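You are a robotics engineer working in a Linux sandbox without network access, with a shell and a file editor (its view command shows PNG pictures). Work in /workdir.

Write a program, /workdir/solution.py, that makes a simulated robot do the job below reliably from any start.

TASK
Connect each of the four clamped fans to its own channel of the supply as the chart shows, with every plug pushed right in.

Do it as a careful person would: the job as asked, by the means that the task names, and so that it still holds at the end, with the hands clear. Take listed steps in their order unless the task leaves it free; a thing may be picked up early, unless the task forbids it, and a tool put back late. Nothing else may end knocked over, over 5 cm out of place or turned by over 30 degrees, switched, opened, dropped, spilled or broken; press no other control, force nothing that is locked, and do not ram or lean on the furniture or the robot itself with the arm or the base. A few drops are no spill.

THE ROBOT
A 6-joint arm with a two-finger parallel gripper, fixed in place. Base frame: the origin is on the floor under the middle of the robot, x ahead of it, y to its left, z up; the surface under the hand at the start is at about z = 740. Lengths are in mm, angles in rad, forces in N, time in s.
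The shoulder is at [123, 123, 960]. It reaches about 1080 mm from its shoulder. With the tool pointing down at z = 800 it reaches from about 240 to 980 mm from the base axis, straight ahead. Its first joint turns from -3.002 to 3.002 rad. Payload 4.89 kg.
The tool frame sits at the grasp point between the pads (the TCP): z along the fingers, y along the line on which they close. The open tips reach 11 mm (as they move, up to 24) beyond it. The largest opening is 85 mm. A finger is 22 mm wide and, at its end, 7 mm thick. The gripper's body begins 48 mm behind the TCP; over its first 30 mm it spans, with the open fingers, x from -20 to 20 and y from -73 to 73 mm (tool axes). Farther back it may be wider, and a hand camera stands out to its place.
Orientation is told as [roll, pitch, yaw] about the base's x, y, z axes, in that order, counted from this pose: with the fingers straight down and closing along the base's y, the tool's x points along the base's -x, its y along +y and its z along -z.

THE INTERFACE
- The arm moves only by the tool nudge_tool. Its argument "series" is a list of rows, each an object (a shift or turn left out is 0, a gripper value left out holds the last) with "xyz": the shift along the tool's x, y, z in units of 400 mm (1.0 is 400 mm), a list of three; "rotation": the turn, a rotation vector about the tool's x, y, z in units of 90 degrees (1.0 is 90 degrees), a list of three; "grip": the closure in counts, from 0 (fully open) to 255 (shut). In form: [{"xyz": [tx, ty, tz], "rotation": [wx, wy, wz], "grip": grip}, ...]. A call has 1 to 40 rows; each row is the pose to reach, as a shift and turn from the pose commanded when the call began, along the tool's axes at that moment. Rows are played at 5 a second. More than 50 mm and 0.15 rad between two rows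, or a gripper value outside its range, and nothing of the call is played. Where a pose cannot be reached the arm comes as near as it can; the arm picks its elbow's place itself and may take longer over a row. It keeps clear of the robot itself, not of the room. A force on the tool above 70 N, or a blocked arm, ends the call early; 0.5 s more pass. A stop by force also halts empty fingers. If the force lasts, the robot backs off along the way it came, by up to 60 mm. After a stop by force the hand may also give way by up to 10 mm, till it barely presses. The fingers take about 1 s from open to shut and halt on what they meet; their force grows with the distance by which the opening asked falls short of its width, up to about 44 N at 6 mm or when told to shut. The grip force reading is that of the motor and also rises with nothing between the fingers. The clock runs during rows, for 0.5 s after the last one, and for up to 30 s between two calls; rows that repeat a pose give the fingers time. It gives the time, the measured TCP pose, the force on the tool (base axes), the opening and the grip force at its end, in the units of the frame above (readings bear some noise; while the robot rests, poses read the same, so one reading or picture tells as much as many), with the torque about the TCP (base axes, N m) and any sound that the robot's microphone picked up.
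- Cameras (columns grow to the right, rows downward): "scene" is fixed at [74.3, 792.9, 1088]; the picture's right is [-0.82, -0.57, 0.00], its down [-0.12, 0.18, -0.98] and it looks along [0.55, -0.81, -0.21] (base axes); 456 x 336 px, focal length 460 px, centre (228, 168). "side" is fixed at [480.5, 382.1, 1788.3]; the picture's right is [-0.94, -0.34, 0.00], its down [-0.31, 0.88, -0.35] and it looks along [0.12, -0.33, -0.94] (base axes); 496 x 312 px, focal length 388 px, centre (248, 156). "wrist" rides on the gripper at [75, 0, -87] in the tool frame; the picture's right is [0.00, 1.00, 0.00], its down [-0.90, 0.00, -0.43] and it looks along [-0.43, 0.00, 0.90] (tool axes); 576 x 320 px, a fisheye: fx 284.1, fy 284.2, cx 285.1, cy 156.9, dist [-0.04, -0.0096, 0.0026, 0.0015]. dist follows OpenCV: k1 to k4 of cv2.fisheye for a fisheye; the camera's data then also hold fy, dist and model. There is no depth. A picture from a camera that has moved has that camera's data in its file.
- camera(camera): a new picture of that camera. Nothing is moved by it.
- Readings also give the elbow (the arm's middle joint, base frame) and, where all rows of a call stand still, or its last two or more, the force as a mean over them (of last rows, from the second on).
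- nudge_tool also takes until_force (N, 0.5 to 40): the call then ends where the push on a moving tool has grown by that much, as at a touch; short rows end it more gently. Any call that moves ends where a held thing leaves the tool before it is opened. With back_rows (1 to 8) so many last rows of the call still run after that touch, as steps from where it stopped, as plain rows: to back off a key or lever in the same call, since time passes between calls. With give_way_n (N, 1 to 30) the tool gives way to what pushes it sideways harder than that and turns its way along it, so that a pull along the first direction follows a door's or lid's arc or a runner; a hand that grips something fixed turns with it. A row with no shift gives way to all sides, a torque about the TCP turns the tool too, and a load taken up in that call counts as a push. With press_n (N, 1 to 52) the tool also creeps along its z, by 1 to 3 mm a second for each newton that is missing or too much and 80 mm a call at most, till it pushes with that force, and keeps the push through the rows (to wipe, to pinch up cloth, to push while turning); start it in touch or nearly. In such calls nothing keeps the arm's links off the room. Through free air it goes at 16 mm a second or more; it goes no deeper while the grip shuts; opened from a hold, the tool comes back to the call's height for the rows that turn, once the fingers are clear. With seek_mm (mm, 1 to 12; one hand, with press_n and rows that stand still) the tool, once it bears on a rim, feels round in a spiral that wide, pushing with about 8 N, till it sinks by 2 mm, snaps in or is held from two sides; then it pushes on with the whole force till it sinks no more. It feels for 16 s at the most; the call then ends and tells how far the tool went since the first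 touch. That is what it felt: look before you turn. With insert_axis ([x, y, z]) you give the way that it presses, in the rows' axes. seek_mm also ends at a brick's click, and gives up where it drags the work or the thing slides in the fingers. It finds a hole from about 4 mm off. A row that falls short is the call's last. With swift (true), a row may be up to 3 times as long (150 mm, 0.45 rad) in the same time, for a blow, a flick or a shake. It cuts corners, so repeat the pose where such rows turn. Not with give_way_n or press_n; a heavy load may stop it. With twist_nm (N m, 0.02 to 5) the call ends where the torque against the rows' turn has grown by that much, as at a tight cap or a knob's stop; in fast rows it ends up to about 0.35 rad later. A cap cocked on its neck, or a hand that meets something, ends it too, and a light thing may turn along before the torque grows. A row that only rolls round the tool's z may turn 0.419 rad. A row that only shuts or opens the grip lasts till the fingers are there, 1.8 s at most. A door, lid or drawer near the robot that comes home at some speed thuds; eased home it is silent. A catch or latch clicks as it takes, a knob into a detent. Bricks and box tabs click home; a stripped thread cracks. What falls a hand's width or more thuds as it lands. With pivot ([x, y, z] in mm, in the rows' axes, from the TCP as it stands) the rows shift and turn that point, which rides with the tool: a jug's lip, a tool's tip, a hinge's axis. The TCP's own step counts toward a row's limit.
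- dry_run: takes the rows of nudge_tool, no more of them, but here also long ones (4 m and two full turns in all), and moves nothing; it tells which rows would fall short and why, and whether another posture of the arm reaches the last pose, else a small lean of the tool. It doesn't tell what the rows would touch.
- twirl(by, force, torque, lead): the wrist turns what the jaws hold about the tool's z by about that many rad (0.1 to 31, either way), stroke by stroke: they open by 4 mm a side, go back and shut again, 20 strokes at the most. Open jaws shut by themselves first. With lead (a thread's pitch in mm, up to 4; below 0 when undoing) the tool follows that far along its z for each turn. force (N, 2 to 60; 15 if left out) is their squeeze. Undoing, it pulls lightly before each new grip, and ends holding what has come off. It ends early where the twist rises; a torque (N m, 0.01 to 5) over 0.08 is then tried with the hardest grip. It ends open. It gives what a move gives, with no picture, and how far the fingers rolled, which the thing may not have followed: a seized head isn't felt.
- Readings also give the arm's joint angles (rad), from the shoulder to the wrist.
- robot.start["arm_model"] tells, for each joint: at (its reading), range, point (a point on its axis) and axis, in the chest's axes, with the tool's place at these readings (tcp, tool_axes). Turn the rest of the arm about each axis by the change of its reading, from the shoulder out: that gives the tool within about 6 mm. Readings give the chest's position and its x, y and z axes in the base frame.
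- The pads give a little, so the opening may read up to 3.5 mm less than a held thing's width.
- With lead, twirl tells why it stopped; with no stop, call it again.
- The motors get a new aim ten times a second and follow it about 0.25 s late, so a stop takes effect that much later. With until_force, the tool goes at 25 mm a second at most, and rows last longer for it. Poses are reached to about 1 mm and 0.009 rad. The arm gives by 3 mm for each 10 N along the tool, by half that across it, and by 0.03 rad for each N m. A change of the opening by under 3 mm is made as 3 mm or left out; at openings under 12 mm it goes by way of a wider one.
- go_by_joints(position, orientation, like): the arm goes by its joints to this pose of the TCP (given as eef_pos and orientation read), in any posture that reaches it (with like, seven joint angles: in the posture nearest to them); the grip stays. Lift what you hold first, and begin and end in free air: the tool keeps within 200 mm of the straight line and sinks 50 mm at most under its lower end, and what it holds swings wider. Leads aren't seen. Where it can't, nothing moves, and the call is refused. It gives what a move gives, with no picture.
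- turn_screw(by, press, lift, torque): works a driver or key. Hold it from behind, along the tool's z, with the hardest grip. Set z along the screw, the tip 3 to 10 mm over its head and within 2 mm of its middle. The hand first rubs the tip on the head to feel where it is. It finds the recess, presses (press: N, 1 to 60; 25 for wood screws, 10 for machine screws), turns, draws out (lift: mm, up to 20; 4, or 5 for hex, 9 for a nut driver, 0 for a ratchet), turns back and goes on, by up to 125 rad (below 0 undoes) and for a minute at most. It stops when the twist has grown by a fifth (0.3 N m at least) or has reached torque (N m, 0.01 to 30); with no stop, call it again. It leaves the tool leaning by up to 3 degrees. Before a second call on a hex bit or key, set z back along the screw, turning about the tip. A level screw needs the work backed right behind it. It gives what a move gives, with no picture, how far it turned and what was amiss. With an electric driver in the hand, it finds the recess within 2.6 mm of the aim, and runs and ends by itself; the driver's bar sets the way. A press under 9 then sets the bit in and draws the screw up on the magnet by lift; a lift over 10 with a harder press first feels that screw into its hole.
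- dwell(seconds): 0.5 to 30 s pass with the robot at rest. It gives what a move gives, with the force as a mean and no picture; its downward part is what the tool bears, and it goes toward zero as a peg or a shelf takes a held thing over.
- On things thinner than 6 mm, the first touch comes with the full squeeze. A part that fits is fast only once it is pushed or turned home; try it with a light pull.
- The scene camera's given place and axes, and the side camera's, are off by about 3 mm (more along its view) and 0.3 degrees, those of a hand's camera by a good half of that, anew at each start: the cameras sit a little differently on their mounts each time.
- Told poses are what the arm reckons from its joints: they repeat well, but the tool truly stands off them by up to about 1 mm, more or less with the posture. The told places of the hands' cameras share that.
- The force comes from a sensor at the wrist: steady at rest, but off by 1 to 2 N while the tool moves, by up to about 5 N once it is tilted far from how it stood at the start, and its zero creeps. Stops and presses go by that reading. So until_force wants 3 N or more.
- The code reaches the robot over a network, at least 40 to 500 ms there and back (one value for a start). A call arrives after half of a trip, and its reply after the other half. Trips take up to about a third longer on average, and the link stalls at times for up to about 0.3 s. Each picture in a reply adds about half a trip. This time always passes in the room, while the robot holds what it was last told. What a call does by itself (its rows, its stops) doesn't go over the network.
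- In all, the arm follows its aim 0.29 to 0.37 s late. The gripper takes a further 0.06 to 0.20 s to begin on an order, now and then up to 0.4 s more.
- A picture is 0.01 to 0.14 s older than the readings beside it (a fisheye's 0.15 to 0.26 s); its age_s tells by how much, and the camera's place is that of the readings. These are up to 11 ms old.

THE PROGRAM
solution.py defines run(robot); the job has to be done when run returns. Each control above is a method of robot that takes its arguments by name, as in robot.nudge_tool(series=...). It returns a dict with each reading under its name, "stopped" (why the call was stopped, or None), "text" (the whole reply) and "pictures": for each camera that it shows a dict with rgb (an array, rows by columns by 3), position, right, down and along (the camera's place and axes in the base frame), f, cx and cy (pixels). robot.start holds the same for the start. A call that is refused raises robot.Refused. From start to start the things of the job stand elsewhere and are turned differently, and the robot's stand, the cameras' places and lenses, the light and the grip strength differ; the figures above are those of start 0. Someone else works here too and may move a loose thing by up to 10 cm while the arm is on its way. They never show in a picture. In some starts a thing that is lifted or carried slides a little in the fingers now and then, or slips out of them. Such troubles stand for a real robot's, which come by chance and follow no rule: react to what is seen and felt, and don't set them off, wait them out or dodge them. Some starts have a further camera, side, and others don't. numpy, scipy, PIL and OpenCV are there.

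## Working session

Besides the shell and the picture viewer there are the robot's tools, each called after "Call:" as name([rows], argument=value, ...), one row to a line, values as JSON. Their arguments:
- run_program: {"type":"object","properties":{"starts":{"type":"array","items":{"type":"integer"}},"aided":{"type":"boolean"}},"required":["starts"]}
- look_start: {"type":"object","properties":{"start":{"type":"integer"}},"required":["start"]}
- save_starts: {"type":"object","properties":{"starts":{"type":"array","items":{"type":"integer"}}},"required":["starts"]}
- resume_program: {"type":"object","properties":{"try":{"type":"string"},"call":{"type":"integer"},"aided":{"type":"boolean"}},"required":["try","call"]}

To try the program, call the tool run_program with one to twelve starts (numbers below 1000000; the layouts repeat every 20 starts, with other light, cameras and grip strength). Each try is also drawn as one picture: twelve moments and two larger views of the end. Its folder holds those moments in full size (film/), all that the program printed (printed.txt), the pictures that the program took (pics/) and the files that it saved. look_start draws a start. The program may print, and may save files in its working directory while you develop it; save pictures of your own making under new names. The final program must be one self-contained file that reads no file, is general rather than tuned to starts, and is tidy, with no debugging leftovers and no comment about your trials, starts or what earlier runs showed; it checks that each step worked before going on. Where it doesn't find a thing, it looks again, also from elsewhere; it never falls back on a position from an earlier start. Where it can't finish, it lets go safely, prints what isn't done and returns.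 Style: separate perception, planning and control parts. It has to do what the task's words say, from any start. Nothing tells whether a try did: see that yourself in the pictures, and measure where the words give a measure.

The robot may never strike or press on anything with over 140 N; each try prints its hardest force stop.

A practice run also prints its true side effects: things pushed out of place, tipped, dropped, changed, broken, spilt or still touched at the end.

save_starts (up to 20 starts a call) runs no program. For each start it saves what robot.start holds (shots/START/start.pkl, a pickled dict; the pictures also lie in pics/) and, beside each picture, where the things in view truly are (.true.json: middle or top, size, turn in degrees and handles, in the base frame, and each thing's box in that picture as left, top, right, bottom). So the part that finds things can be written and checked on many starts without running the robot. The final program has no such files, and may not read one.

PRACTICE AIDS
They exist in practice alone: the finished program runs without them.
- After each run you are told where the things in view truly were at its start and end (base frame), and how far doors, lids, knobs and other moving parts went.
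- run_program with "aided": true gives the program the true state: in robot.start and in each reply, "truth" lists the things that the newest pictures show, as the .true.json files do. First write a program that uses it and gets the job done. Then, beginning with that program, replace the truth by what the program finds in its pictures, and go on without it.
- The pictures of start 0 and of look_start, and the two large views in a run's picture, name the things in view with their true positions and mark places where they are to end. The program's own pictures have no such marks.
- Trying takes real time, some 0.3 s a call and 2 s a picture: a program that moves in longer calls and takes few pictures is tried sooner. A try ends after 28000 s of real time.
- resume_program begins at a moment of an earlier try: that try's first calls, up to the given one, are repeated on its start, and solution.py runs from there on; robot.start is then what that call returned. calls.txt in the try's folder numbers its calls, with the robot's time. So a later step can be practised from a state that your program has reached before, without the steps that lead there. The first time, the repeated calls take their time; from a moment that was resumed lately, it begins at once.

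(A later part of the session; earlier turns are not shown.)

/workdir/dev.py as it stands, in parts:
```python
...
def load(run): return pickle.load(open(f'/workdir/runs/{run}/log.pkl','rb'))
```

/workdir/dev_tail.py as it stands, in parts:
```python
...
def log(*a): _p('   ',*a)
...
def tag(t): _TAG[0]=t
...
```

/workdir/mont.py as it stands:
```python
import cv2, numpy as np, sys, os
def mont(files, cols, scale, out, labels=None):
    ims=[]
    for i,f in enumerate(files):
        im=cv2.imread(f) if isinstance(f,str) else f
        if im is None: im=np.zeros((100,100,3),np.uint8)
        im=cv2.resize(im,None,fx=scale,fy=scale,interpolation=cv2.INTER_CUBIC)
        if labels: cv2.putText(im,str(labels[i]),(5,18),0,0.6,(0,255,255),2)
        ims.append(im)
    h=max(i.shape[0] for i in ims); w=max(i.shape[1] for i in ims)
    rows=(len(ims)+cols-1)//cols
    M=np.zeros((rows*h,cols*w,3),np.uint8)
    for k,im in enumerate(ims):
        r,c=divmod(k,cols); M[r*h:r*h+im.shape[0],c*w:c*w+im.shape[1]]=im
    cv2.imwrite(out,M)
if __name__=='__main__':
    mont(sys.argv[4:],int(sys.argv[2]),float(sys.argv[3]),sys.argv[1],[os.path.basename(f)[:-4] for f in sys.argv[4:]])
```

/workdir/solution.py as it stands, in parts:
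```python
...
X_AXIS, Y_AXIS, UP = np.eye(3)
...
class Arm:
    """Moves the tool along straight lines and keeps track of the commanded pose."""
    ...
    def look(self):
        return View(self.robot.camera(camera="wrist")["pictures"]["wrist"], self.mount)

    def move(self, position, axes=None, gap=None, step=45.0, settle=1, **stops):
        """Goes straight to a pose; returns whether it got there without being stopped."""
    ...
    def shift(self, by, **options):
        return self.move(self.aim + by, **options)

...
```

```bash
cd /workdir && cat src/d_plugs.py && sed -n 1,149p src/a_head.py
```

```text
# --------------------------------------------------------------------------------------
# Perception: the plugs and cords on the table
# --------------------------------------------------------------------------------------

RAISED = 14.0


class Scene:
    """The table in front of the rig, as one or more views show it."""

    def __init__(self, views, rig):
        self.views, self.rig = views, rig

    def blend(self, points):
        """The layers at points of the rig's frame; views that are nearer count for more."""
        points = self.rig.to_base(points)
        total, weights = 0.0, 0.0
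        for view in self.views:
            layers = view.sample(view.layers, points)
            distance = np.linalg.norm(points - view.origin, axis=-1, keepdims=True)
            weight = layers[..., SEEN:] * (300 / distance) ** 4
            total, weights = total + weight * layers, weights + weight
        return (total / (weights + 1e-6)).astype(np.float32)

    def filled(self, points, besides=None):
        """Whether something is at each point: no view may show bare table behind it.

        besides: a plug that doesn't count, even where it fills the sight past a point.
        """
        possible, shown = True, besides is None
        for view in self.views:
            layers = view.sample(view.layers, self.rig.to_base(points))
            solid, seen = layers[..., SOLID] > 0.6, layers[..., SEEN] > 0.5
            possible = possible & (solid | ~seen)
            if besides is not None:
                rays = points - self.rig.from_base(view.origin)
                behind = points - rays * (points[..., 2:] - besides.kind.height / 2) / rays[..., 2:]
                blur = 3 + 0.025 * np.linalg.norm(rays[..., :2], axis=-1)
                shown = shown | (seen & ~besides.covers(behind, blur))
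        return possible & shown

    def clutter(self, points, besides=None):
        """Over points on the table: whether something lies there, and whether a cord hangs above."""
        raised = [self.filled(points + z * UP, besides) for z in np.arange(RAISED, 58, 2)]
        return self.filled(points + CORD_RADIUS * UP, besides), np.any(raised, axis=0)

    def holds_plug(self, socket):
        """Whether a cord comes out of the socket."""
        behind = lattice(socket.tail, X_AXIS, np.arange(-14.0, 1, 2), Y_AXIS, np.arange(-9.0, 10))
        near = [self.filled(behind + z * UP) for z in np.arange(-8, 5, 2)]
        share = np.mean(np.any(near, axis=(0, 2)))
        if share < 1: log("holds", socket.name, share)
        return share > 0.5

    def cord_map(self):
        """A function that tells for places on the table how well they lie on a cord."""
        corner = np.array([-450.0, -550.0])
        points = lattice([*corner, CORD_RADIUS], X_AXIS, np.arange(500.0), Y_AXIS, np.arange(1100.0))
        ridge = cv2.GaussianBlur(self.blend(points)[..., LIGHT], (0, 0), 1)
        ridge = ridge / np.maximum(ndimage.maximum_filter(ridge, 5), 0.4)
        return lambda places: ndimage.map_coordinates(ridge, (places - corner).T, order=1)


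@functools.cache
def plug_pattern(kind, yaw, step):
    """Weights for the layers round a plug, by layer; rows run along the rig's x."""
    span = np.arange(-round(36 / step), round(36 / step) + 1) * step
    ahead, aside = Plug(kind, 0.0, 0.0, yaw).offsets(lattice(np.zeros(3), X_AXIS, span, Y_AXIS, span))

    def patch(back, front, inner, outer):
        inside = (np.clip(np.minimum(ahead - back, front - ahead) / step + 0.5, 0, 1)
                  * np.clip(np.minimum(aside - inner, outer - aside) / step + 0.5, 0, 1))
        return inside / inside.sum()

    end, side, tip = kind.length / 2, kind.width / 2, kind.length / 2 + kind.tip_length
    pattern = np.zeros((3,) + ahead.shape, np.float32)
    body = patch(-end, end, -9, side) - 0.6 * patch(-end, end, side, side + 5)
    pattern[DARK if kind is WIDE else LIGHT] = body
    pattern[SOLID] = (0.2 * patch(end, tip, -9, kind.tip_width / 2) - 0.2 * patch(tip, tip + 5, -9, side)
                      - 0.2 * patch(-end - 8, -end, 4, side + 1))
    pattern[LIGHT] += 0.3 * patch(-end - 20, -end, -9, 2) - 0.2 * patch(tip, tip + 12, -9, 3)
    return pattern


def find_plugs(scene, kind, xs, ys, yaws):
    """The places on a grid where a plug of this kind seems to lie, best first."""
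    step = float(xs[1] - xs[0])
    layers = scene.blend(lattice([0, 0, 0.6 * kind.height], X_AXIS, xs, Y_AXIS, ys))
    best, best_yaw = np.full(layers.shape[:2], -1.0), np.zeros(layers.shape[:2])
    for yaw in yaws:
        score = sum(cv2.filter2D(layers[..., layer], -1, weights, borderType=cv2.BORDER_CONSTANT)
                    for layer, weights in enumerate(plug_pattern(kind, float(yaw), step)))
        best_yaw[score > best] = wrap(yaw)
        best = np.maximum(best, score)
    best[np.ix_(xs > PLATE_FRONT, abs(ys) < PLATE_WIDTH / 2 + 35)] = -1
    peaks = np.argwhere((best > 0.55) & (best == ndimage.maximum_filter(best, 5)))
    found = []
    for row, column in sorted(peaks, key=lambda cell: -best[tuple(cell)]):
        plug = Plug(kind, *map(float, (xs[row], ys[column], best_yaw[row, column], best[row, column])))
        if all(plug.distance(other) > 13 for other in found):
            found.append(plug)
    return found


def find_all_plugs(scene, kind):
    return find_plugs(scene, kind, np.arange(-310, 40, 1.5), np.arange(-500, 500, 1.5),
                      np.radians(np.arange(-180, 180, 6)))


def find_plug_again(scene, plug):
    """A plug's exact place from a close view, or None if it no longer lies where it did."""
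    span = np.arange(-46, 46, 0.5)
    yaws = np.radians(round(np.degrees(plug.yaw)) + np.arange(-20, 21, 2))
    found = find_plugs(scene, plug.kind, plug.x + span, plug.y + span, yaws)
    return next((other for other in found if other.distance(plug) < 9), None)


def follow_cord(scene, plug, limit):
    """Smooth paths along the cords from a plug's tail, step by step.

    Yields the length so far and the paths' ends, directions and costs, best first.
    """
    step, turns = 3.0, np.linspace(-0.24, 0.24, 9)
    places, ways, costs = plug.tail[None, :2], np.array([plug.yaw + np.pi]), np.zeros(1)
    for length in np.arange(step, limit, step):
        ways = (ways[:, None] + turns).ravel()
        strides = step * np.column_stack([np.cos(ways), np.sin(ways)])
        places = np.repeat(places, len(turns), axis=0) + strides
        costs = (costs[:, None] + 10 * turns ** 2).ravel() + 1 - scene.cord_map(places)
        order = np.argsort(costs)
        cells = np.round(np.column_stack([places, 10 * ways])[order]) @ [1e6, 1e3, 1]
        keep = order[np.sort(np.unique(cells, return_index=True)[1])[:2500]]
        places, ways, costs = places[keep], ways[keep], costs[keep]
        yield length, places, ways, costs


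def link_costs(scene, start, ends):
    """How badly a cord of the right length fits the pictures from one plug to each of the others."""
    tails, yaws = np.array([end.tail[:2] for end in ends]), np.array([end.yaw for end in ends])
    best = np.full(len(ends), 60.0)
    for length, places, ways, costs in follow_cord(scene, start, 1.15 * CORD_LENGTH):
        misfit = (np.sum((places[:, None] - tails) ** 2, axis=2) / 9
                  + (wrap(ways[:, None] - yaws) / 0.4) ** 2 + ((length - CORD_LENGTH) / 10) ** 2)
        best = np.minimum(best, (costs[:, None] + misfit).min(axis=0))
    return best


def find_leads(scene):
    """The loose leads as (wide plug, small plug), paired by their cords; None if that fails.

    Where cords run together and leave two readings, the one with more alike leads is taken.
    """
    wides, smalls = (find_all_plugs(scene, kind)[:len(FANS)] for kind in (WIDE, SMALL))
    if min(len(wides), len(smalls)) < len(FANS):
        return None
    costs = np.array([link_costs(scene, wide, smalls) for wide in wides])

    def total(order):
        spans = [wide.distance(smalls[index]) for wide, index in zip(wides, order)]
        return costs[range(len(wides)), order].sum() + min(np.std(spans) / 3, 8)

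    order = min(itertools.permutations(range(len(smalls))), key=total)
    log("pairs", order, costs[range(len(wides)), order], np.sort([total(o) for o in itertools.permutations(range(4))])[:2])
    if costs[range(len(wides)), order].max() > 40:
        return None
    return [[wide, smalls[index]] for wide, index in zip(wides, order)]


def match_plugs(known, found):
    """For each plug known from before, the one found now that it has become, or None."""
    lost = 2.6
    costs = np.full((len(known), len(found) + len(known)), lost)
    for (row, before), (column, now) in itertools.product(enumerate(known), enumerate(found)):
        costs[row, column] = 0.5 * np.log1p(before.distance(now) / 5) + 4 * max(0, 1.0 - now.score)
    _, columns = optimize.linear_sum_assignment(costs)
    return [found[column] if column < len(found) else None for column in columns]


def find_tip(view, guess, forward, kind):
    """The end of a held plug's tip against the table, on the level of a guess; None if not clear."""
    step = 0.25
    along, across = np.arange(-16, 14, step), np.linspace(-0.3, 0.3, 7) * kind.tip_width
    strip = view.sample(view.layers, lattice(guess, forward, along, np.cross(UP, forward), across))
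    solid = np.median(strip[..., SOLID], axis=1)
    run = int(2.5 / step)
    for index in range(run, len(along) - run):
        if solid[index] < 0.6 and solid[index:index + run].mean() < 0.35:
            return guess + along[index] * forward if solid[:index].mean() > 0.85 else None
    return None


def find_pitch(view, tip, forward):
    """How far a held wide plug points upward, from how foreshortened its dark body looks."""
    level_length, tip_to_middle = 27.5, WIDE.length / 2 + WIDE.tip_length
    middle = tip - tip_to_middle * forward + WIDE.height / 2 * UP
    along, across = np.arange(-26, 30, 0.25), np.linspace(-1, 1, 5)
    strip = view.sample(view.grey, lattice(middle, forward, along, np.cross(UP, forward), across))
    slope = ndimage.gaussian_filter1d(np.log(np.median(strip, axis=1) + 10), 2, order=1)
    back = np.argmin(slope * (along < 12))
    length = along[np.argmax(slope * (abs(along - along[back] - 22) < 12))] - along[back]
    sight = middle - view.origin
    return float((1 - length / level_length) * (sight @ UP) / (sight @ forward - tip_to_middle))


def find_midline(view, position, axes):
    """How far along the tool's y the shut fingers show, seen against bare table."""
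    across = np.arange(-16, 16.1, 0.2)
    corner = position + axes @ [FINGER_WIDTH / 2, 0, FINGER_TIP]
    points = lattice(corner, axes[:, 2], np.arange(-9.0, -4), axes[:, 1], across)
    slope = ndimage.gaussian_filter1d(np.median(view.sample(view.rgb[..., 0], points), axis=0), 2, order=1)
    return float(across[np.argmax(slope * (across < -3))] + across[np.argmin(slope * (across > 3))]) / 2
"""Connects four clamped fans to the supply channels that the chart gives.

Lengths are in mm, angles in rad, forces in N. The rig's own frame has its origin on the
table under the middle of the supply's face, x into the supply, y to the left and z up.
"""
import collections
import functools
import itertools
from dataclasses import dataclass, replace

import cv2
import numpy as np
from scipy import ndimage, optimize
from scipy.spatial.transform import Rotation

# --------------------------------------------------------------------------------------
# Shapes of the things and of the hand
# --------------------------------------------------------------------------------------

X_AXIS, Y_AXIS, UP = np.eye(3)
TABLE_Z = 740.0

SUPPLY_DEPTH, SUPPLY_WIDTH, SUPPLY_TOP = 130.0, 234.0, 88.0
PLATE_FRONT, PLATE_WIDTH = -10.0, 624.0
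STRAP_X, STRAP_TOP = 42.0, 72.0
CHART_LEAN, CHART_FOOT = np.radians(35), np.array([200.0, 0.0, 55.0])
CORD_LENGTH, CORD_RADIUS, BOOT_LENGTH = 390.0, 1.8, 10.0
FINGER_WIDTH, FINGER_DEPTH, FINGER_TIP = 22.0, 7.0, 24.0


@dataclass(frozen=True)
class Kind:
    """A kind of plug: its body, its metal tip and the socket that takes it."""
    name: str
    length: float
    width: float
    height: float
    tip_length: float
    tip_width: float
    tip_height: float
    opening: tuple
    socket_z: float

    def __repr__(self): return self.name  #DEV


WIDE = Kind("wide", 27.0, 16.5, 11.0, 10.0, 12.0, 4.5, (13.7, 6.0), 45.6)
SMALL = Kind("small", 25.0, 12.8, 9.0, 7.0, 8.3, 2.5, (10.0, 4.0), 54.2)


@dataclass(frozen=True)
class Socket:
    name: str
    kind: Kind
    y: float

    @property
    def spot(self):
        return np.array([0.0, self.y, self.kind.socket_z])

    @property
    def tail(self):
        """Where the cord leaves a plug that sits in this socket."""
        return self.spot - (self.kind.length + BOOT_LENGTH) * X_AXIS


@dataclass(frozen=True)
class Plug:
    """A loose plug in the rig's frame: its body's middle, the way it points, how clearly it showed."""
    kind: Kind
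    x: float
    y: float
    yaw: float
    score: float = 0.0

    def point(self, ahead=0.0, left=0.0, up=0.0):
        return (np.array([self.x, self.y, up]) + ahead * heading(self.yaw)
                + left * heading(self.yaw + np.pi / 2))

    @property
    def tail(self):
        """Where the cord leaves the plug."""
        return self.point(-self.kind.length / 2 - BOOT_LENGTH, up=self.kind.height / 2)

    def moved(self, ahead=0.0, left=0.0, turn=0.0):
        x, y, _ = self.point(ahead, left)
        return replace(self, x=float(x), y=float(y), yaw=self.yaw + turn)

    def offsets(self, points):
        """How far points lie ahead of the plug's middle, and how far to either side of its axis."""
        offset = points - self.point()
        return offset @ heading(self.yaw), abs(offset @ heading(self.yaw + np.pi / 2))

    def surroundings(self, ahead, left):
        """A lattice of points on the table, along and across the plug."""
        return lattice(self.point(), heading(self.yaw), ahead, heading(self.yaw + np.pi / 2), left)

    def covers(self, points, margin):
        """Whether points lie within a margin of the plug or of the straight start of its cord."""
        ahead, aside = self.offsets(points)
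        alongside = abs(ahead) < self.kind.length / 2 + BOOT_LENGTH + margin
        on_body = alongside & (aside < self.kind.width / 2 + margin)
        return on_body | ((ahead < 0) & (aside < 2 * CORD_RADIUS + margin))

    def distance(self, other):
        return float(np.hypot(self.x - other.x, self.y - other.y))


CHANNELS = tuple(Socket(f"channel {n}", WIDE, 126.0 - 36.0 * n) for n in range(1, 7))
FANS = tuple(Socket(f"fan {n} from the left", SMALL, y)
             for n, y in enumerate((255.0, 170.0, -170.0, -255.0), 1))


def heading(angle):
    return np.array([np.cos(angle), np.sin(angle), 0.0])


def wrap(angle):
    return (angle + np.pi) % (2 * np.pi) - np.pi


def lattice(origin, row_axis, rows, column_axis, columns):
    """Points on a plane, at the given distances along its two axes."""
    return (np.asarray(origin, float) + np.asarray(rows)[:, None, None] * np.asarray(row_axis)
            + np.asarray(columns)[None, :, None] * np.asarray(column_axis))


def tool_axes(yaw=0.0, lean=0.0, roll=0.0):
    """The tool's axes with the fingers down, swung left by roll and forward by lean, then turned."""
    return Rotation.from_euler("xyz", [roll, -lean, yaw]).as_matrix() @ np.diag([-1.0, 1.0, -1.0])


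@dataclass(frozen=True)
class Frame:
    """An upright frame on the table."""
    x: float
    y: float
    yaw: float

    @property
    def axes(self):
        return np.column_stack([heading(self.yaw), heading(self.yaw + np.pi / 2), UP])

    def to_base(self, points):
        return np.asarray(points, float) @ self.axes.T + [self.x, self.y, TABLE_Z]

    def from_base(self, points):
        return (np.asarray(points, float) - [self.x, self.y, TABLE_Z]) @ self.axes
```

```bash
cd /workdir && ls runs | tail -20; sed -n 205,290p runs/038_start212/trace.txt | cut -c1-220
```

```text
029_start161
030_start163
031_start167
032_start164
033_start166
034_start168
035_start170
036_start163
037_start207
037_start208
037_start209
038_start211
038_start212
038_start213
039_start214
039_start215
039_start216
040_start217
040_start218
040_start219
[159] t=293.7 [533.9, -220.3, 1082.5] [0.002, 0.052, -0.002] F[1.3, -0.8, -0.3] gap 84.8  
[160] pic 49 survey
[161] t=296.4 [533.4, 120.1, 1083.3] [0.0, 0.054, -0.002] F[1.2, 0.0, -0.2] gap 84.8  
[162] pic 50 survey
[163] t=298.6 [744.5, 120.3, 1040.0] [0.002, 0.252, -0.002] F[0.9, -0.3, -0.8] gap 84.8  
[164] pic 51 survey
    leads [18] (-74,142,36;1.11) | [54] [-170] | (-133,67,84;0.86) (-175,160,42;1.08) | [-54] [-255] set()
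    plan [(0.69, 2, 0, 90.0), (0.74, 2, 1, 170.0), (0.81, 0, 1, 255.0)]
[165] t=305.9 [658.3, 42.1, 867.2] [-0.002, 0.0, 1.469] F[1.2, -0.2, -0.1] gap 0.0  
[166] pic 52 hover
    take Plug(kind=wide, x=-133.0, y=67.5, yaw=1.43116998663535, score=1.0982006788253784) to channel 1 turn 0.0 bump 0.0
    NOTE w90
    NOTE land-12,8R44:0.31
[167] t=307.6 [647.1, 4.4, 857.6] [-0.001, 0.0, 1.434] F[0.9, 0.4, -0.2] gap 0.0  
[168] t=311.6 [646.4, 3.9, 783.8] [-0.001, 0.0, 1.434] F[1.1, -0.1, -0.3] gap 0.0  
[169] t=313.4 [646.1, 4.9, 776.2] [-0.001, 0.0, 1.434] F[1.0, -0.2, -1.1] gap 0.0  
[170] t=315.1 [655.1, 15.0, 776.1] [-0.001, 0.0, 1.434] F[0.4, 0.2, -0.8] gap 0.0  
[171] t=317.2 [655.1, 15.0, 776.1] [-0.001, 0.0, 1.434] F[0.7, 0.3, -0.8] gap 28.8  
[172] t=319.4 [655.7, 15.1, 765.5] [0.0, 0.0, 1.434] F[0.5, 0.1, 2.3] gap 29.2  
[173] t=321.1 [655.6, 15.1, 764.4] [0.0, 0.0, 1.434] F[0.6, -0.2, -0.9] gap 17.3  
[174] t=326.5 [649.7, -28.5, 765.3] [0.0, 0.0, 1.434] F[0.8, -0.2, -1.1] gap 17.3  
[175] pic 53 held
    tip [-25.25   0.3   18.9 ] height 1.1999999999999318
[176] t=330.3 [649.4, -28.3, 831.5] [0.0, 0.0, 1.434] F[1.5, -0.3, -2.1] gap 17.3  
[177] t=334.2 [681.5, 40.5, 831.1] [0.0, 0.002, 0.002] F[1.3, -0.4, -1.4] gap 17.3  
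[178] pic 54 stage
    tip [-25.25   0.3   19.42]
[179] t=336.6 [748.7, 39.8, 804.7] [0.0, 0.002, 0.002] F[0.1, -0.5, -0.5] gap 17.3  
[180] pic 55 pre
[181] t=338.3 [759.1, 39.1, 805.7] [0.0, 0.002, 0.002] F[0.7, -0.2, -1.1] gap 17.3  
    aim [ 0.   -0.04  0.79] err [-4.79 -0.54  0.33]
[182] t=344.0 [774.5, 39.8, 803.9] [0.0, 0.024, 0.002] F[0.2, -0.1, -1.7] gap 16.7 snap stopped in row 26: the force on the tool changed by as much as was ask
    NOTE ok10.2
[183] t=345.2 [774.5, 39.8, 803.8] [0.0, 0.023, 0.002] F[0.4, 0.1, 1.6] gap 16.7  
[184] t=346.7 [774.3, 39.8, 802.1] [0.0, 0.023, 0.002] F[1.5, 0.3, -0.7] gap 25.9  
[185] t=348.3 [775.4, 40.3, 867.2] [0.0, 0.023, 0.002] F[1.0, 0.2, -1.3] gap 25.9  
[186] t=350.7 [748.8, -220.1, 1040.8] [-0.002, 0.271, 0.002] F[1.5, -0.3, -0.9] gap 85.1  
[187] pic 56 survey
[188] t=352.8 [535.1, -220.4, 1088.5] [0.0, 0.071, 0.003] F[1.7, -0.2, -0.9] gap 85.1  
[189] pic 57 survey
[190] t=355.5 [533.0, 120.7, 1082.7] [-0.002, 0.075, 0.004] F[0.9, -0.2, -0.7] gap 85.1  
[191] pic 58 survey
[192] t=357.6 [744.1, 118.7, 1039.9] [0.005, 0.247, 0.002] F[1.0, -0.8, -0.6] gap 85.1  
[193] pic 59 survey
    leads [18] (-74,142,42;1.11) | [54] [-170] | [90] (-175,158,48;1.11) | [-54] [-255] set()
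    plan [(0.51, 0, 1, 255.0), (0.62, 2, 1, 170.0)]
[194] t=361.9 [734.1, 109.6, 867.7] [0.002, -0.002, 0.728] F[0.9, -0.2, 0.1] gap 0.0  
[195] pic 60 hover
    take Plug(kind=small, x=-74.0, y=143.0, yaw=0.6981317007977319, score=1.3493983745574951) to fan 1 from the left turn 0.0 bump 0.0
    NOTE s255
[196] t=363.6 [712.7, 91.7, 856.7] [0.004, -0.002, 0.696] F[0.4, 0.1, -0.7] gap 0.0  
[197] t=367.6 [713.2, 91.2, 782.3] [0.003, 0.0, 0.698] F[0.6, -0.6, -0.4] gap 0.0  
[198] t=369.5 [713.7, 91.3, 774.6] [0.003, 0.0, 0.698] F[1.2, -0.4, -0.7] gap 0.0  
[199] t=371.4 [713.7, 91.3, 774.7] [0.003, 0.0, 0.698] F[1.0, -0.4, -0.6] gap 25.9  
[200] t=373.6 [713.3, 91.3, 764.0] [0.003, 0.0, 0.698] F[1.2, 0.6, -0.4] gap 25.9  
[201] t=375.3 [713.3, 91.4, 764.1] [0.003, 0.0, 0.698] F[1.3, 0.3, 0.1] gap 13.1  
[202] pic 61 held
    tip [-22.    0.3  19.6] height 0.8999999999999773
[203] t=379.1 [712.9, 91.4, 831.8] [0.003, -0.002, 0.698] F[1.7, -0.1, -1.5] gap 13.1  
[204] t=384.8 [681.6, 205.1, 831.0] [0.0, 0.002, 0.0] F[1.3, -0.7, -1.6] gap 13.1  
[205] pic 62 stage
    tip [-22.     0.3   19.87]
[206] t=387.1 [752.4, 204.9, 813.8] [0.004, -0.003, 0.0] F[0.6, 0.1, -1.1] gap 13.1  
[207] pic 63 pre
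[208] t=388.8 [761.7, 205.2, 814.5] [0.004, -0.003, 0.0] F[0.7, 0.4, -1.1] gap 13.1  
    aim [0.   0.22 0.02] err [-5.4   0.33  0.19]
[209] t=394.1 [774.8, 204.8, 814.4] [-0.002, 0.009, 0.0] F[-0.3, 1.2, -1.0] gap 12.8 snap stopped in row 23: the force on the tool changed by as much as was ask
    NOTE ok7.5
[210] t=395.3 [774.7, 204.7, 814.3] [0.003, 0.004, 0.002] F[-0.7, 2.2, -3.0] gap 12.8  
[211] t=397.0 [775.0, 204.6, 814.7] [0.003, 0.003, -0.007] F[1.2, -0.7, -1.4] gap 23.2  
[212] t=398.6 [775.2, 204.6, 867.5] [0.003, 0.003, -0.007] F[1.1, -0.4, -1.1] gap 23.2  
[213] t=401.7 [742.5, -220.8, 1039.3] [0.003, 0.248, -0.005] F[1.8, 0.1, -0.9] gap 85.1  
[214] pic 64 survey
[215] t=403.9 [534.4, -218.8, 1083.0] [-0.002, 0.051, -0.005] F[1.6, -0.6, -0.6] gap 85.1  
[216] pic 65 survey
[217] t=406.6 [534.9, 120.2, 1083.4] [0.002, 0.049, -0.005] F[1.5, -0.1, -0.9] gap 85.1  
[218] pic 66 survey
[219] t=408.7 [744.6, 119.0, 1039.2] [0.004, 0.248, -0.003] F[1.5, -0.3, -0.6] gap 85.1  
[220] pic 67 survey
    leads [18] [255] | [54] [-170] | [90] (-175,158,48;0.90) | [-54] [-255] set()
    plan [(0.41, 2, 1, 170.0)]
[221] t=413.1 [630.4, 128.0, 868.1] [0.003, 0.0, 0.836] F[1.2, 0.1, -0.8] gap 0.0  
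[222] pic 68 hover
    take Plug(kind=small, x=-175.5, y=158.0, yaw=0.8377580409572785, score=1.0953220129013062) to fan 2 from the left turn 0.0 bump 0.0
    NOTE s170
    NOTE land36,-16FR0:0.24
```

```bash
cd /workdir && sed -n 290,420p runs/038_start212/trace.txt | cut -c1-200
```

```text
    NOTE land36,-16FR0:0.24
[223] t=414.8 [648.0, 122.0, 856.5] [0.005, 0.002, 0.834] F[0.5, 0.1, 0.1] gap 0.0  
[224] t=418.7 [648.2, 122.1, 782.2] [0.005, 0.002, 0.834] F[0.6, 0.4, -0.3] gap 0.0  
[225] t=420.7 [648.1, 122.8, 775.3] [0.003, 0.002, 0.834] F[1.1, -0.1, -0.5] gap 0.0  
[226] t=422.4 [636.0, 132.8, 775.2] [0.003, 0.002, 0.834] F[2.0, 0.2, -0.6] gap 0.0  
[227] t=424.6 [636.1, 133.4, 764.4] [0.003, 0.002, 0.834] F[1.0, 0.4, -0.5] gap 0.0  
[228] t=426.4 [636.5, 133.4, 764.7] [0.003, 0.0, 0.832] F[2.9, 0.2, -0.1] gap 25.6  
[229] t=428.5 [623.8, 118.7, 764.8] [0.002, -0.003, 0.833] F[3.3, -1.2, -0.2] gap 26.5  stopped in row 8: the force on the tool changed by as much as was aske
    NOTE ONTOP
[230] t=430.5 [623.9, 119.4, 866.4] [0.0, -0.003, 0.833] F[4.7, -0.6, -2.3] gap 25.9  
[231] t=433.2 [742.6, -219.9, 1039.3] [0.005, 0.249, -0.002] F[1.4, -0.2, -0.2] gap 84.8 pop 
[232] pic 69 survey
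[233] t=435.4 [534.7, -219.9, 1082.3] [0.0, 0.045, -0.002] F[1.1, 0.5, -1.1] gap 84.8  
[234] pic 70 survey
[235] t=438.1 [534.6, 121.1, 1084.0] [-0.002, 0.048, -0.002] F[1.0, 0.3, -0.4] gap 84.8  
[236] pic 71 survey
[237] t=440.2 [744.4, 118.7, 1040.0] [0.002, 0.246, 0.0] F[1.0, 1.1, -1.1] gap 84.8  
[238] pic 72 survey
    holds fan 1 from the left 0.0
    leads [18] (-76,217,36;1.14) | [54] [-170] | [90] (-175,158,48;0.97) | [-54] [-255] set()
    plan [(0.46, 0, 1, 255.0), (0.78, 2, 1, 170.0)]
[239] t=444.5 [733.3, 182.6, 868.1] [0.0, -0.002, 0.627] F[1.2, 0.0, -0.6] gap 0.0  
[240] pic 73 hover
    take Plug(kind=small, x=-76.0, y=217.0, yaw=0.6283185307179586, score=1.3612216711044312) to fan 1 from the left turn 0.0 bump 0.0
    NOTE s255
[241] t=446.2 [711.9, 165.0, 856.7] [0.0, -0.003, 0.627] F[1.7, 0.1, -1.6] gap 0.0  
[242] t=450.0 [710.8, 165.8, 789.1] [0.0, -0.002, 0.627] F[0.7, 0.4, -0.8] gap 0.0  
[243] t=451.8 [710.9, 165.9, 781.0] [0.0, -0.002, 0.627] F[1.7, 0.6, -0.7] gap 0.0  
[244] t=453.7 [710.9, 165.9, 781.0] [0.0, -0.002, 0.627] F[1.6, 0.7, -0.9] gap 25.9  
[245] t=456.1 [711.3, 165.8, 767.4] [0.0, -0.002, 0.627] F[0.9, 0.2, -1.0] gap 25.9  
[246] t=457.9 [711.3, 165.8, 767.6] [0.0, -0.002, 0.627] F[0.8, -0.5, -0.4] gap 12.8  
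[247] pic 74 held
    tip [-21.5   0.3  23.1] height 4.399999999999977
[248] t=461.5 [711.3, 165.3, 831.2] [0.0, -0.002, 0.627] F[1.1, 0.1, -1.0] gap 12.8  
[249] t=464.4 [681.4, 205.2, 831.4] [0.002, -0.002, -0.002] F[1.2, -0.2, -0.9] gap 13.1  
[250] pic 75 stage
    tip [-21.5    0.3   23.38]
[251] t=466.8 [752.5, 204.6, 817.1] [0.002, -0.002, -0.002] F[1.1, 0.6, -0.8] gap 13.1  
[252] pic 76 pre
[253] t=468.5 [762.6, 204.8, 818.4] [0.002, -0.002, -0.002] F[0.8, 0.3, -1.1] gap 13.1  
    aim [ 0.   -0.06  0.12] err [-5.01  0.14  0.56]
[254] t=474.0 [776.7, 205.1, 817.6] [0.0, 0.024, -0.002] F[0.4, 0.4, -0.6] gap 12.8 snap stopped in row 24: the force on the tool changed by as much as was ask
    NOTE ok8.5
[255] t=475.3 [776.6, 205.1, 817.6] [0.0, 0.023, -0.002] F[0.2, -0.1, 2.2] gap 12.8  
[256] t=477.0 [775.9, 205.9, 816.6] [0.0, 0.023, -0.002] F[0.8, 0.2, -0.1] gap 23.2  
[257] t=478.6 [777.3, 205.4, 867.4] [0.0, 0.023, -0.002] F[1.4, 0.1, -1.3] gap 23.2  
[258] t=481.9 [747.4, -220.1, 1040.7] [0.003, 0.272, 0.0] F[1.7, -0.4, -0.4] gap 85.1  
[259] pic 77 survey
[260] t=484.0 [535.3, -219.6, 1088.3] [-0.002, 0.07, 0.0] F[1.2, 0.0, -0.3] gap 85.1  
[261] pic 78 survey
[262] t=486.7 [534.8, 120.1, 1082.9] [-0.002, 0.071, 0.0] F[0.6, 0.3, -0.5] gap 85.1  
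[263] pic 79 survey
[264] t=488.8 [743.0, 120.0, 1034.6] [0.0, 0.276, 0.0] F[1.6, -0.6, -0.3] gap 85.1  
[265] pic 80 survey
    leads [18] [255] | [54] [-170] | [90] (-170,163,54;1.02) | [-54] [-255] set()
    plan [(0.77, 2, 1, 170.0)]
[266] t=493.3 [632.9, 133.5, 867.4] [0.001, -0.002, 0.941] F[1.4, 0.6, -0.5] gap 0.0  
[267] pic 81 hover
    take Plug(kind=small, x=-170.5, y=162.5, yaw=0.9424777960769379, score=1.2589482069015503) to fan 2 from the left turn 0.0 bump 0.0
    NOTE s170
    NOTE land0,32R36:0.62
[268] t=495.0 [592.1, 129.4, 856.9] [0.002, -0.002, 0.939] F[1.8, 0.3, -0.6] gap 0.0  
[269] t=498.7 [591.7, 129.6, 789.3] [0.002, 0.0, 0.939] F[2.0, 0.5, -0.8] gap 0.0  
[270] t=500.7 [591.0, 129.3, 781.2] [0.002, 0.0, 0.939] F[1.2, 0.0, -0.5] gap 0.0  
[271] t=503.6 [617.1, 110.1, 781.2] [0.002, 0.0, 0.939] F[0.0, 0.6, -1.0] gap 0.0  
[272] t=505.3 [617.1, 110.2, 781.2] [0.002, 0.0, 0.939] F[0.1, 0.5, -0.9] gap 25.9  
[273] t=507.9 [616.7, 110.9, 767.1] [0.002, 0.0, 0.939] F[2.1, 0.4, 0.1] gap 25.9  
[274] t=510.0 [617.0, 110.8, 767.4] [0.002, -0.002, 0.941] F[1.9, 0.3, 0.1] gap 13.7  
[275] t=511.5 [611.7, 103.2, 768.2] [0.0, -0.003, 0.939] F[3.2, 1.6, -0.4] gap 14.0  stopped in row 6: the held thing left the tool; the commanded pose is 
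[276] pic 82 held
    tip [-22.5   0.3  22.9] height 4.199999999999932
[277] t=512.4 [611.8, 103.0, 772.4] [0.0, -0.002, 0.939] F[1.9, 0.6, -0.8] gap 14.0  stopped in row 1: the held thing left the tool; the commanded pose is 
    NOTE LOST
[278] t=516.0 [612.3, 102.5, 830.8] [0.002, -0.002, 0.941] F[1.8, -0.7, -1.3] gap 14.0  
[279] t=517.5 [604.8, 108.3, 831.2] [-0.004, -0.003, 0.784] F[2.5, -0.4, -2.1] gap 14.0  stopped in row 3: the force on the tool changed by as much as was aske
[280] t=518.8 [602.8, 109.4, 826.4] [-0.007, -0.005, 0.717] F[4.0, -1.9, -1.9] gap 14.0  stopped in row 3: the force on the tool changed by as much as was aske
    stopped at [-186.32  159.3    63.2 ]
[281] t=519.9 [603.3, 109.9, 827.1] [-0.007, -0.005, 0.717] F[4.3, -2.3, -1.7] gap 14.0  
[282] t=521.5 [602.2, 109.2, 828.1] [-0.007, -0.005, 0.717] F[1.9, -0.2, -1.6] gap 25.9  
[283] t=522.9 [603.8, 108.7, 866.7] [-0.009, -0.007, 0.719] F[5.4, -1.6, -2.9] gap 26.8  
[284] t=525.6 [745.0, -219.9, 1039.3] [0.0, 0.251, 0.004] F[1.5, 0.2, -0.5] gap 85.1 pop 
[285] pic 83 survey
[286] t=527.7 [534.7, -220.2, 1083.4] [0.002, 0.053, 0.004] F[1.3, 0.0, -1.2] gap 85.1  
[287] pic 84 survey
[288] t=530.4 [532.7, 119.9, 1083.2] [0.0, 0.053, 0.004] F[1.4, 0.2, -0.9] gap 85.1  
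[289] pic 85 survey
[290] t=532.6 [743.8, 120.7, 1039.4] [0.002, 0.249, 0.005] F[1.0, 0.5, -0.5] gap 85.1  
[291] pic 86 survey
    holds channel 3 0.375
    holds fan 1 from the left 0.0
    leads (-10,42,0;0.64) (-50,204,24;1.14) | [54] [-170] | [90] (-169,175,54;1.07) | [-54] [-255] set()
    plan [(5.13, 0, 0, 18.0), (6.68, 0, 1, 255.0), (6.78, 2, 1, 170.0)]
[292] t=538.6 [805.1, -8.6, 867.7] [-0.002, 0.004, 0.005] F[0.7, 0.2, -0.3] gap 0.0  
[293] pic 87 hover
    NOTE moved
    take Plug(kind=wide, x=-10.0, y=41.5, yaw=0.0, score=0.6388256549835205) to channel 3 turn -0.0 bump 1.0
    NOTE w18
    NOTE HAUL
    pinch [1.08, 1.09, 2.06, 2.12, 1.68, 1.69, 1.54, 1.45, 1.3, 1.33, 1.36, 1.39, 1.42]
[294] t=541.0 [737.4, -10.5, 856.8] [-0.002, 0.0, 0.12] F[1.0, 0.6, -0.7] gap 18.0  
[295] t=544.4 [737.2, -10.5, 803.1] [-0.001, 0.002, 0.119] F[0.4, 0.6, 0.6] gap 18.0  stopped in row 14: the force on the tool changed by as much as was ask
    stopped at [-51.88  39.45  39.9 ]
[296] t=545.5 [737.1, -10.5, 803.5] [-0.001, 0.002, 0.119] F[1.0, 0.8, 0.1] gap 18.0  
[297] t=547.1 [737.9, -10.2, 867.5] [-0.001, 0.002, 0.119] F[1.0, 0.7, -1.3] gap 18.0  
[298] t=549.5 [744.8, -220.4, 1040.2] [0.001, 0.251, 0.007] F[1.6, 0.7, -1.2] gap 84.8  
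[299] pic 88 survey
[300] t=551.6 [534.4, -220.7, 1082.7] [-0.002, 0.049, 0.007] F[1.5, 0.4, -0.1] gap 84.8  
[301] pic 89 survey
[302] t=554.3 [532.2, 120.9, 1082.9] [-0.003, 0.051, 0.007] F[0.8, -0.1, -0.9] gap 84.8  
[303] pic 90 survey
[304] t=556.4 [743.6, 120.4, 1039.5] [0.0, 0.255, 0.007] F[2.1, 0.3, -0.7] gap 84.8  
[305] pic 91 survey
    leads (-10,42,-6;0.74) (-50,204,24;1.11) | [54] [-170] | [90] (-170,175,60;1.06) | [-54] [-255] set()
    plan [(5.37, 0, 0, 18.0), (6.69, 0, 1, 255.0), (6.76, 2, 1, 170.0)]
[306] t=562.3 [804.4, -11.3, 867.8] [0.002, 0.001, -0.099] F[0.7, -0.1, -0.8] gap 0.0  
[307] pic 92 hover
    NOTE moved
[308] t=565.0 [745.3, -220.1, 1039.6] [-0.002, 0.249, 0.0] F[1.7, 0.2, -1.0] gap 85.1  
[309] pic 93 survey
[310] t=567.1 [534.5, -220.2, 1083.5] [0.003, 0.051, 0.002] F[1.6, 0.5, -0.7] gap 85.1  
[311] pic 94 survey
[312] t=569.8 [532.5, 119.6, 1083.0] [0.004, 0.052, 0.002] F[1.7, 0.0, -0.5] gap 85.1  
[313] pic 95 survey
[314] t=571.9 [743.8, 121.2, 1039.9] [-0.002, 0.252, 0.002] F[2.2, -0.4, -0.8] gap 85.1  
[315] pic 96 survey
    leads (-10,43,0;0.64) (-50,204,24;1.11) | [54] [-170] | [90] (-170,175,60;1.08) | [-54] [-255] set()
    plan [(5.44, 0, 0, 18.0), (6.69, 0, 1, 255.0), (6.78, 2, 1, 170.0)]
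[316] t=577.9 [804.4, -7.0, 867.0] [0.0, 0.0, 0.002] F[0.9, 0.7, -0.5] gap 0.0  
[317] pic 97 hover
    NOTE moved
    take Plug(kind=wide, x=-10.0, y=43.0, yaw=0.0, score=0.6354755759239197) to channel 3 turn -0.0 bump 1.0
```

```bash
cd /workdir && cat resume.py; cat crop.py; cat build.sh; ls runs/038_start212/pics | sed -n 170,180p; cat src/z_dev* 2>/dev/null | head -5; ls; sed -n 1,80p devtail.py 2>/dev/null
```

```text
import sys,re,numpy as np,os
run,call=sys.argv[1],int(sys.argv[2])
T=open(f'runs/{run}/trace.txt').read()
sx,sy,syaw=map(float,re.findall(r'supply Frame\(x=(.*?), y=(.*?), yaw=(.*?)\)',T)[-1])
v=[float(x) for x in re.findall(r'rig \d+ \[(.*?)\]',T)[-1].split()]
tl,mid=re.search(r'table (\S+) midline (\S+)',T).groups()
leads=re.search(r'leads (.*) (set|\{)',T[T.index(f'[{call}] '):]).group(1)
out=[]
for l in leads.split(' | '):
    e=[]
    for k,t in zip(('WIDE','SMALL'),l.split()):
        if t[0]=='[': e.append(f"[s for s in CHANNELS+FANS if s.y=={t[1:-1]}][0]")
        else:
            x,y,a=t[1:].split(';')[0].split(','); e.append(f"Plug({k},{x}.,{y}.,np.radians({a}))")
    out.append('['+','.join(e)+']')
os.system('sh build.sh')
open('solution.py','a').write(f'''
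def _rr(s):
    s.rig=Frame({sx+v[0]},{sy+v[1]},{syaw+v[2]/1000}); s.arm.mount=np.array({v[3:]})*[1,1,1,.001,.001,.001]
    s.chart=dict(zip(FANS,[CHANNELS[i-1] for i in (3,1,2,5)])); s.table_level={tl}; s.midline={mid}
def _sl(s):
    s.leads=[{','.join(out)}]; s.survey()
Job.read_rig=_rr; Job.sort_leads=_sl; Job.feel_table=lambda s:None
''')
print(leads)
import pickle,sys,cv2
from mont import *
L=pickle.load(open(sys.argv[1]+'/log.pkl','rb'))
idx=[int(a) for a in sys.argv[3:]]
mont([np.clip(255*(L[i]['pic']['rgb'][140:320,235:335,::-1]/255.)**0.6,0,255).astype(np.uint8) for i in idx],5,3.8,sys.argv[2],[f"{i} {L[i]['name']}" for i in idx])
cd /workdir
if [ -z "$1" ]; then cat src/*.py dev_tail.py > solution.py; else (cat src/*.py dev_tail.py; echo "NOISE,DROP,TILT,ROLL=$1,$2,${3:-0},${4:-0}"; cat stress.py) > solution.py; fi
python -m py_compile solution.py
308_wrist.png
318_wrist.json
318_wrist.png
327_wrist.json
327_wrist.png
329_wrist.json
329_wrist.png
331_wrist.json
331_wrist.png
334_wrist.json
334_wrist.png
__pycache__
build.sh
cam.py
crop.py
dev.py
dev_tail.py
e1.py
e10.py
e2.py
e3.py
e4.py
e5.py
e6.py
e7.py
e8.py
e9.py
ed.py
exp_pull.py
final.py
held.pkl
hist.py
hov.py
inhand.py
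inhand2.py
lands.py
m1.py
m2.py
m3.py
mont.py
pics
resume.py
rigs.pkl
runs
shots
showlog.py
solution.py
src
src_bak1
start0
stress.py
t1.py
t10.py
t11.py
t12.py
t13.py
t14.py
t15.py
t16.py
t17.py
t18.py
t2.py
t3.py
t4.py
t5.py
t6.py
t7.py
t8.py
t9.py
v
xlib.py
```

```bash
cd /workdir && cat dev_tail.py; python - <<'E'
import pickle,cv2,numpy as np
from mont import *
L=pickle.load(open('runs/038_start212/log.pkl','rb'))
idx=[87,92,86,81]
mont([np.clip(255*(L[i]['pic']['rgb'][:,130:446,::-1]/255.)**0.7,0,255).astype(np.uint8) for i in idx],2,2.2,'v/a.png',[f"{i} {L[i]['name']}" for i in idx])
E
```

```text
# ---- development wrapper ----
import pickle as _pickle, time as _time, traceback as _tb
np.set_printoptions(legacy="1.25",precision=2, suppress=True, linewidth=200)
_LOG=[]; _TAG=['']
_F=open('trace.txt','w')
def _p(*a): print(*a,file=_F,flush=True)
def log(*a): _p('   ',*a)
_NOTES=[]
def note(t): _NOTES.append(t); _p('    NOTE',t)
def tag(t): _TAG[0]=t
class _Rec:
    def __init__(s,r):
        s._r=r; s.start=r.start; s.Refused=r.Refused; s.last=r.start; s.n=0
    def __getattr__(s,name):
        f=getattr(s._r,name)
        def call(**kw):
            l=f(**kw); s.n+=1
            if name=='camera':
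                _LOG.append(dict(name=_TAG[0],n=s.n,pic=l['pictures'][kw['camera']],p=np.array(s.last['eef_pos']),o=s.last['orientation'],gap=s.last['finger_gap'],truth=l.get('truth')))
                tr=l.get('truth')
                _p(f'[{s.n}] pic {len(_LOG)-1} {_TAG[0]}')
            elif 'eef_pos' in l:
                s.last=l
                _p(f"[{s.n}] t={l['t']} {l['eef_pos']} {l['orientation']} F{l['force']} gap {l['finger_gap']} {l.get('heard','')} {(l['stopped'] or '')[:70]}")
            return l
        return call
_run=run
def run(robot):
    t=_time.time()
    try: _run(_Rec(robot))
    finally:
        _pickle.dump(_LOG,open('log.pkl','wb')); print('real',round(_time.time()-t),'cpu',round(_time.process_time()))
        print(' '.join(_NOTES))
        for l in _SUM: print(l)
_SUM=[]
```

View /workdir/v/a.png

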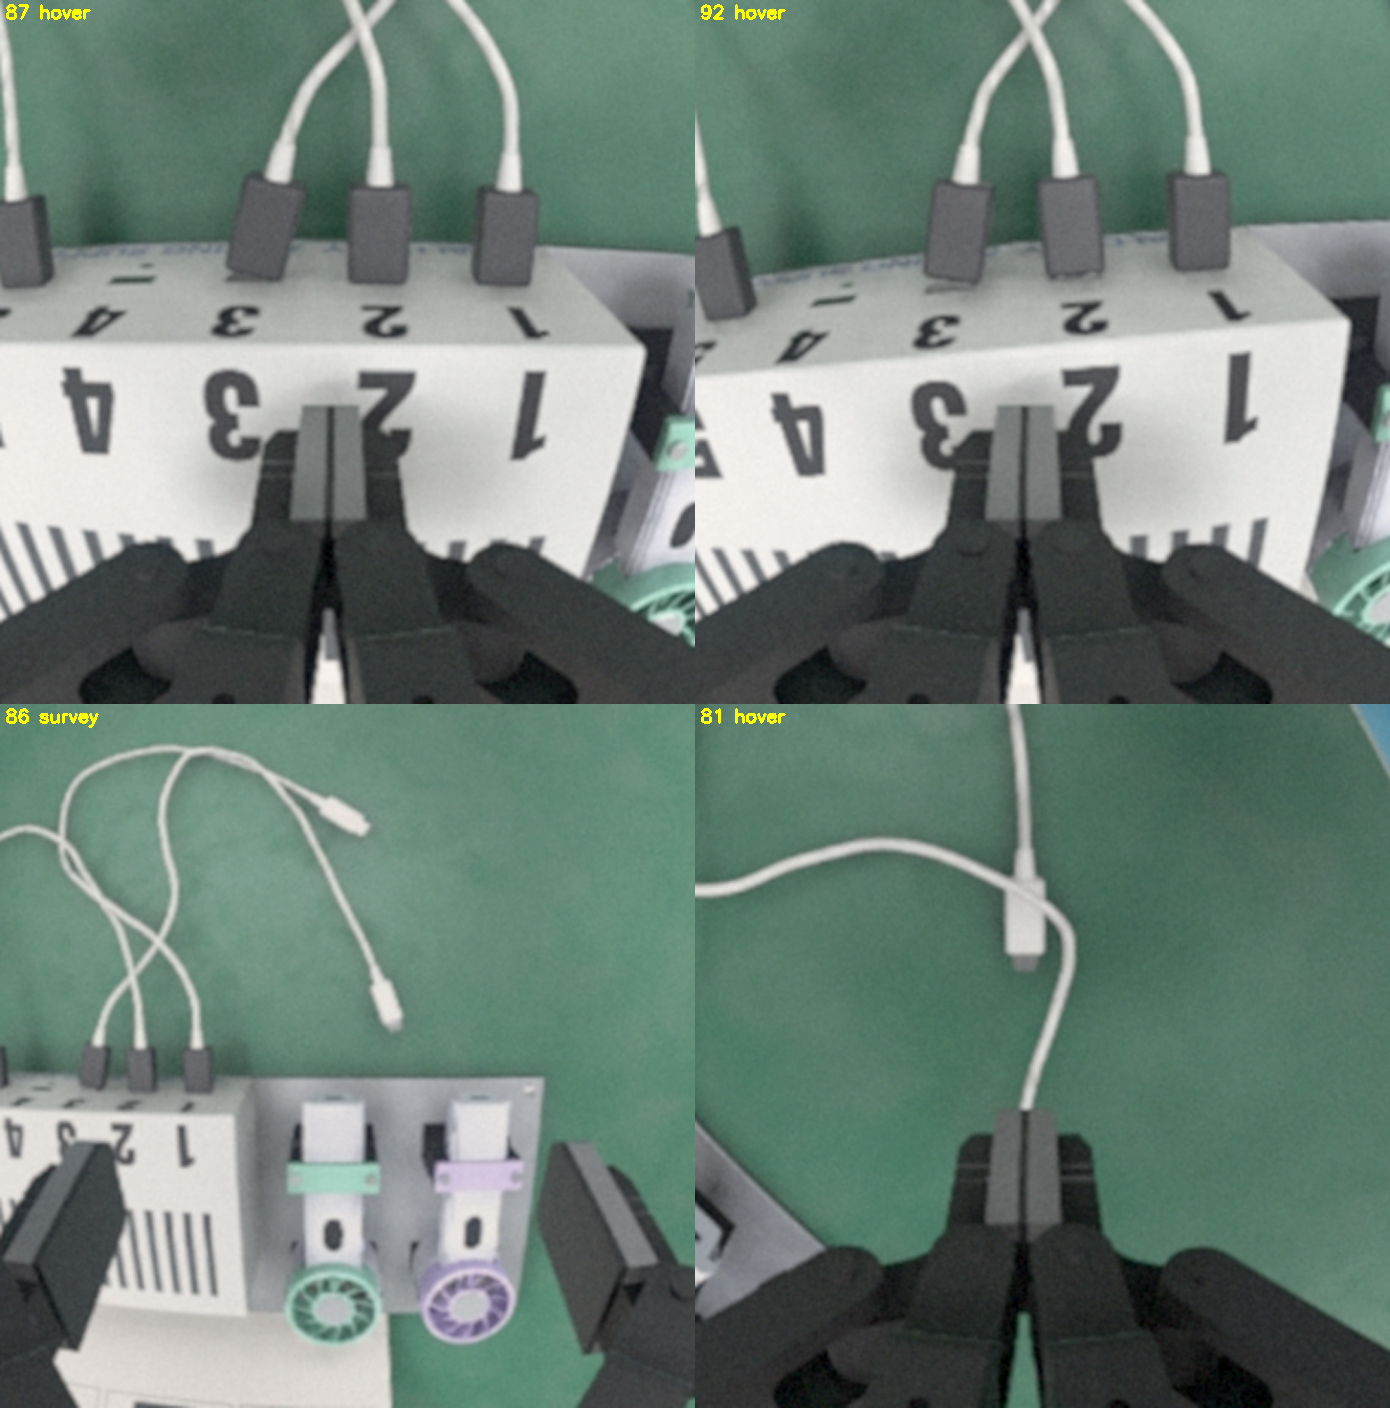

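```bash
cd /workdir && cat src/*.py dev_tail.py > solution.py && cat >> solution.py <<'E'
def _run(robot):
    arm=Arm(robot); arm.grip=178
    def show(t):
        arm.move(arm.aim,settle=3); log(t,arm.force); tag(t); arm.look()
        p=robot._r.camera(camera='scene')['pictures']['scene']['rgb']; cv2.imwrite(f'sc_{t}.png',p[...,::-1])
    show('a')
    zero=np.array([1.4,-0.2,-0.7])
    for k in range(2):
        pull=(arm.force-zero)*[1,1,0]
        if np.linalg.norm(pull)<1.5: break
        arm.shift(25*pull/np.linalg.norm(pull),step=8); show(f'b{k}')
    arm.shift(100*UP,step=5,until_force=3.5); show('c')
E
```

```text
(no output)
```

Call:
resume_program(try="038_start212", call=230)

```text
start 212: the program ran to its end; ended at 443 s after 11 calls; force stops 0; side effects: none; picture: runs/041_start212/film.png
truly, at the start (base frame, mm): charging lead middle [526.0, 17.0, 744.0]; wide plug middle [648.0, 32.0, 746.0], turned -61.0 degrees; small plug middle [612.0, 109.0, 744.0], turned -63.0 degrees; charging lead middle [617.0, 15.0, 745.0]; wide plug middle [742.0, 13.0, 745.0], turned -73.0 degrees; small plug middle [714.0, 92.0, 744.0], turned -71.0 degrees; charging lead middle [609.0, -62.0, 745.0]; wide plug middle [731.0, -88.0, 745.0], turned -120.0 degrees; small plug middle [686.0, -158.0, 744.0], turned -123.0 degrees; charging lead middle [506.0, -232.0, 742.0]; wide plug middle [592.0, -141.0, 745.0], turned -63.0 degrees; small plug middle [630.0, -216.0, 744.0], turned -63.0 degrees
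truly, at the end (base frame, mm): charging lead middle [627.0, -4.0, 753.0]; wide plug middle [775.0, 40.0, 787.0], turned -90.0 degrees; small plug middle [614.0, 107.0, 744.0], turned -41.0 degrees; charging lead middle [676.0, 93.0, 769.0]; wide plug middle [775.0, -30.0, 786.0], turned -96.0 degrees; small plug middle [774.0, 201.0, 795.0], turned -77.0 degrees; charging lead middle [673.0, -107.0, 763.0]; wide plug middle [775.0, 4.0, 786.0], turned -90.0 degrees; small plug middle [775.0, -220.0, 794.0], turned -90.0 degrees; charging lead middle [669.0, -206.0, 765.0]; wide plug middle [775.0, -104.0, 786.0], turned -90.0 degrees; small plug middle [775.0, -305.0, 794.0], turned -90.0 degrees
real 16 cpu 1
```

Call:
resume_program(try="038_start212", call=283)

```text
start 212: the program ran to its end; ended at 535 s after 11 calls; force stops 0; side effects: none; picture: runs/042_start212/film.png
truly, at the start (base frame, mm): charging lead middle [526.0, 17.0, 744.0]; wide plug middle [648.0, 32.0, 746.0], turned -61.0 degrees; small plug middle [612.0, 109.0, 744.0], turned -63.0 degrees; charging lead middle [617.0, 15.0, 745.0]; wide plug middle [742.0, 13.0, 745.0], turned -73.0 degrees; small plug middle [714.0, 92.0, 744.0], turned -71.0 degrees; charging lead middle [609.0, -62.0, 745.0]; wide plug middle [731.0, -88.0, 745.0], turned -120.0 degrees; small plug middle [686.0, -158.0, 744.0], turned -123.0 degrees; charging lead middle [506.0, -232.0, 742.0]; wide plug middle [592.0, -141.0, 745.0], turned -63.0 degrees; small plug middle [630.0, -216.0, 744.0], turned -63.0 degrees
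truly, at the end (base frame, mm): charging lead middle [631.0, 1.0, 755.0]; wide plug middle [775.0, 40.0, 787.0], turned -90.0 degrees; small plug middle [620.0, 122.0, 744.0], turned -35.0 degrees; charging lead middle [675.0, 98.0, 771.0]; wide plug middle [773.0, -27.0, 787.0], turned -105.0 degrees; small plug middle [775.0, 203.0, 795.0], turned -84.0 degrees; charging lead middle [673.0, -108.0, 765.0]; wide plug middle [775.0, 4.0, 786.0], turned -90.0 degrees; small plug middle [775.0, -220.0, 794.0], turned -90.0 degrees; charging lead middle [669.0, -206.0, 765.0]; wide plug middle [775.0, -104.0, 786.0], turned -90.0 degrees; small plug middle [775.0, -305.0, 794.0], turned -90.0 degrees
real 17 cpu 1
```

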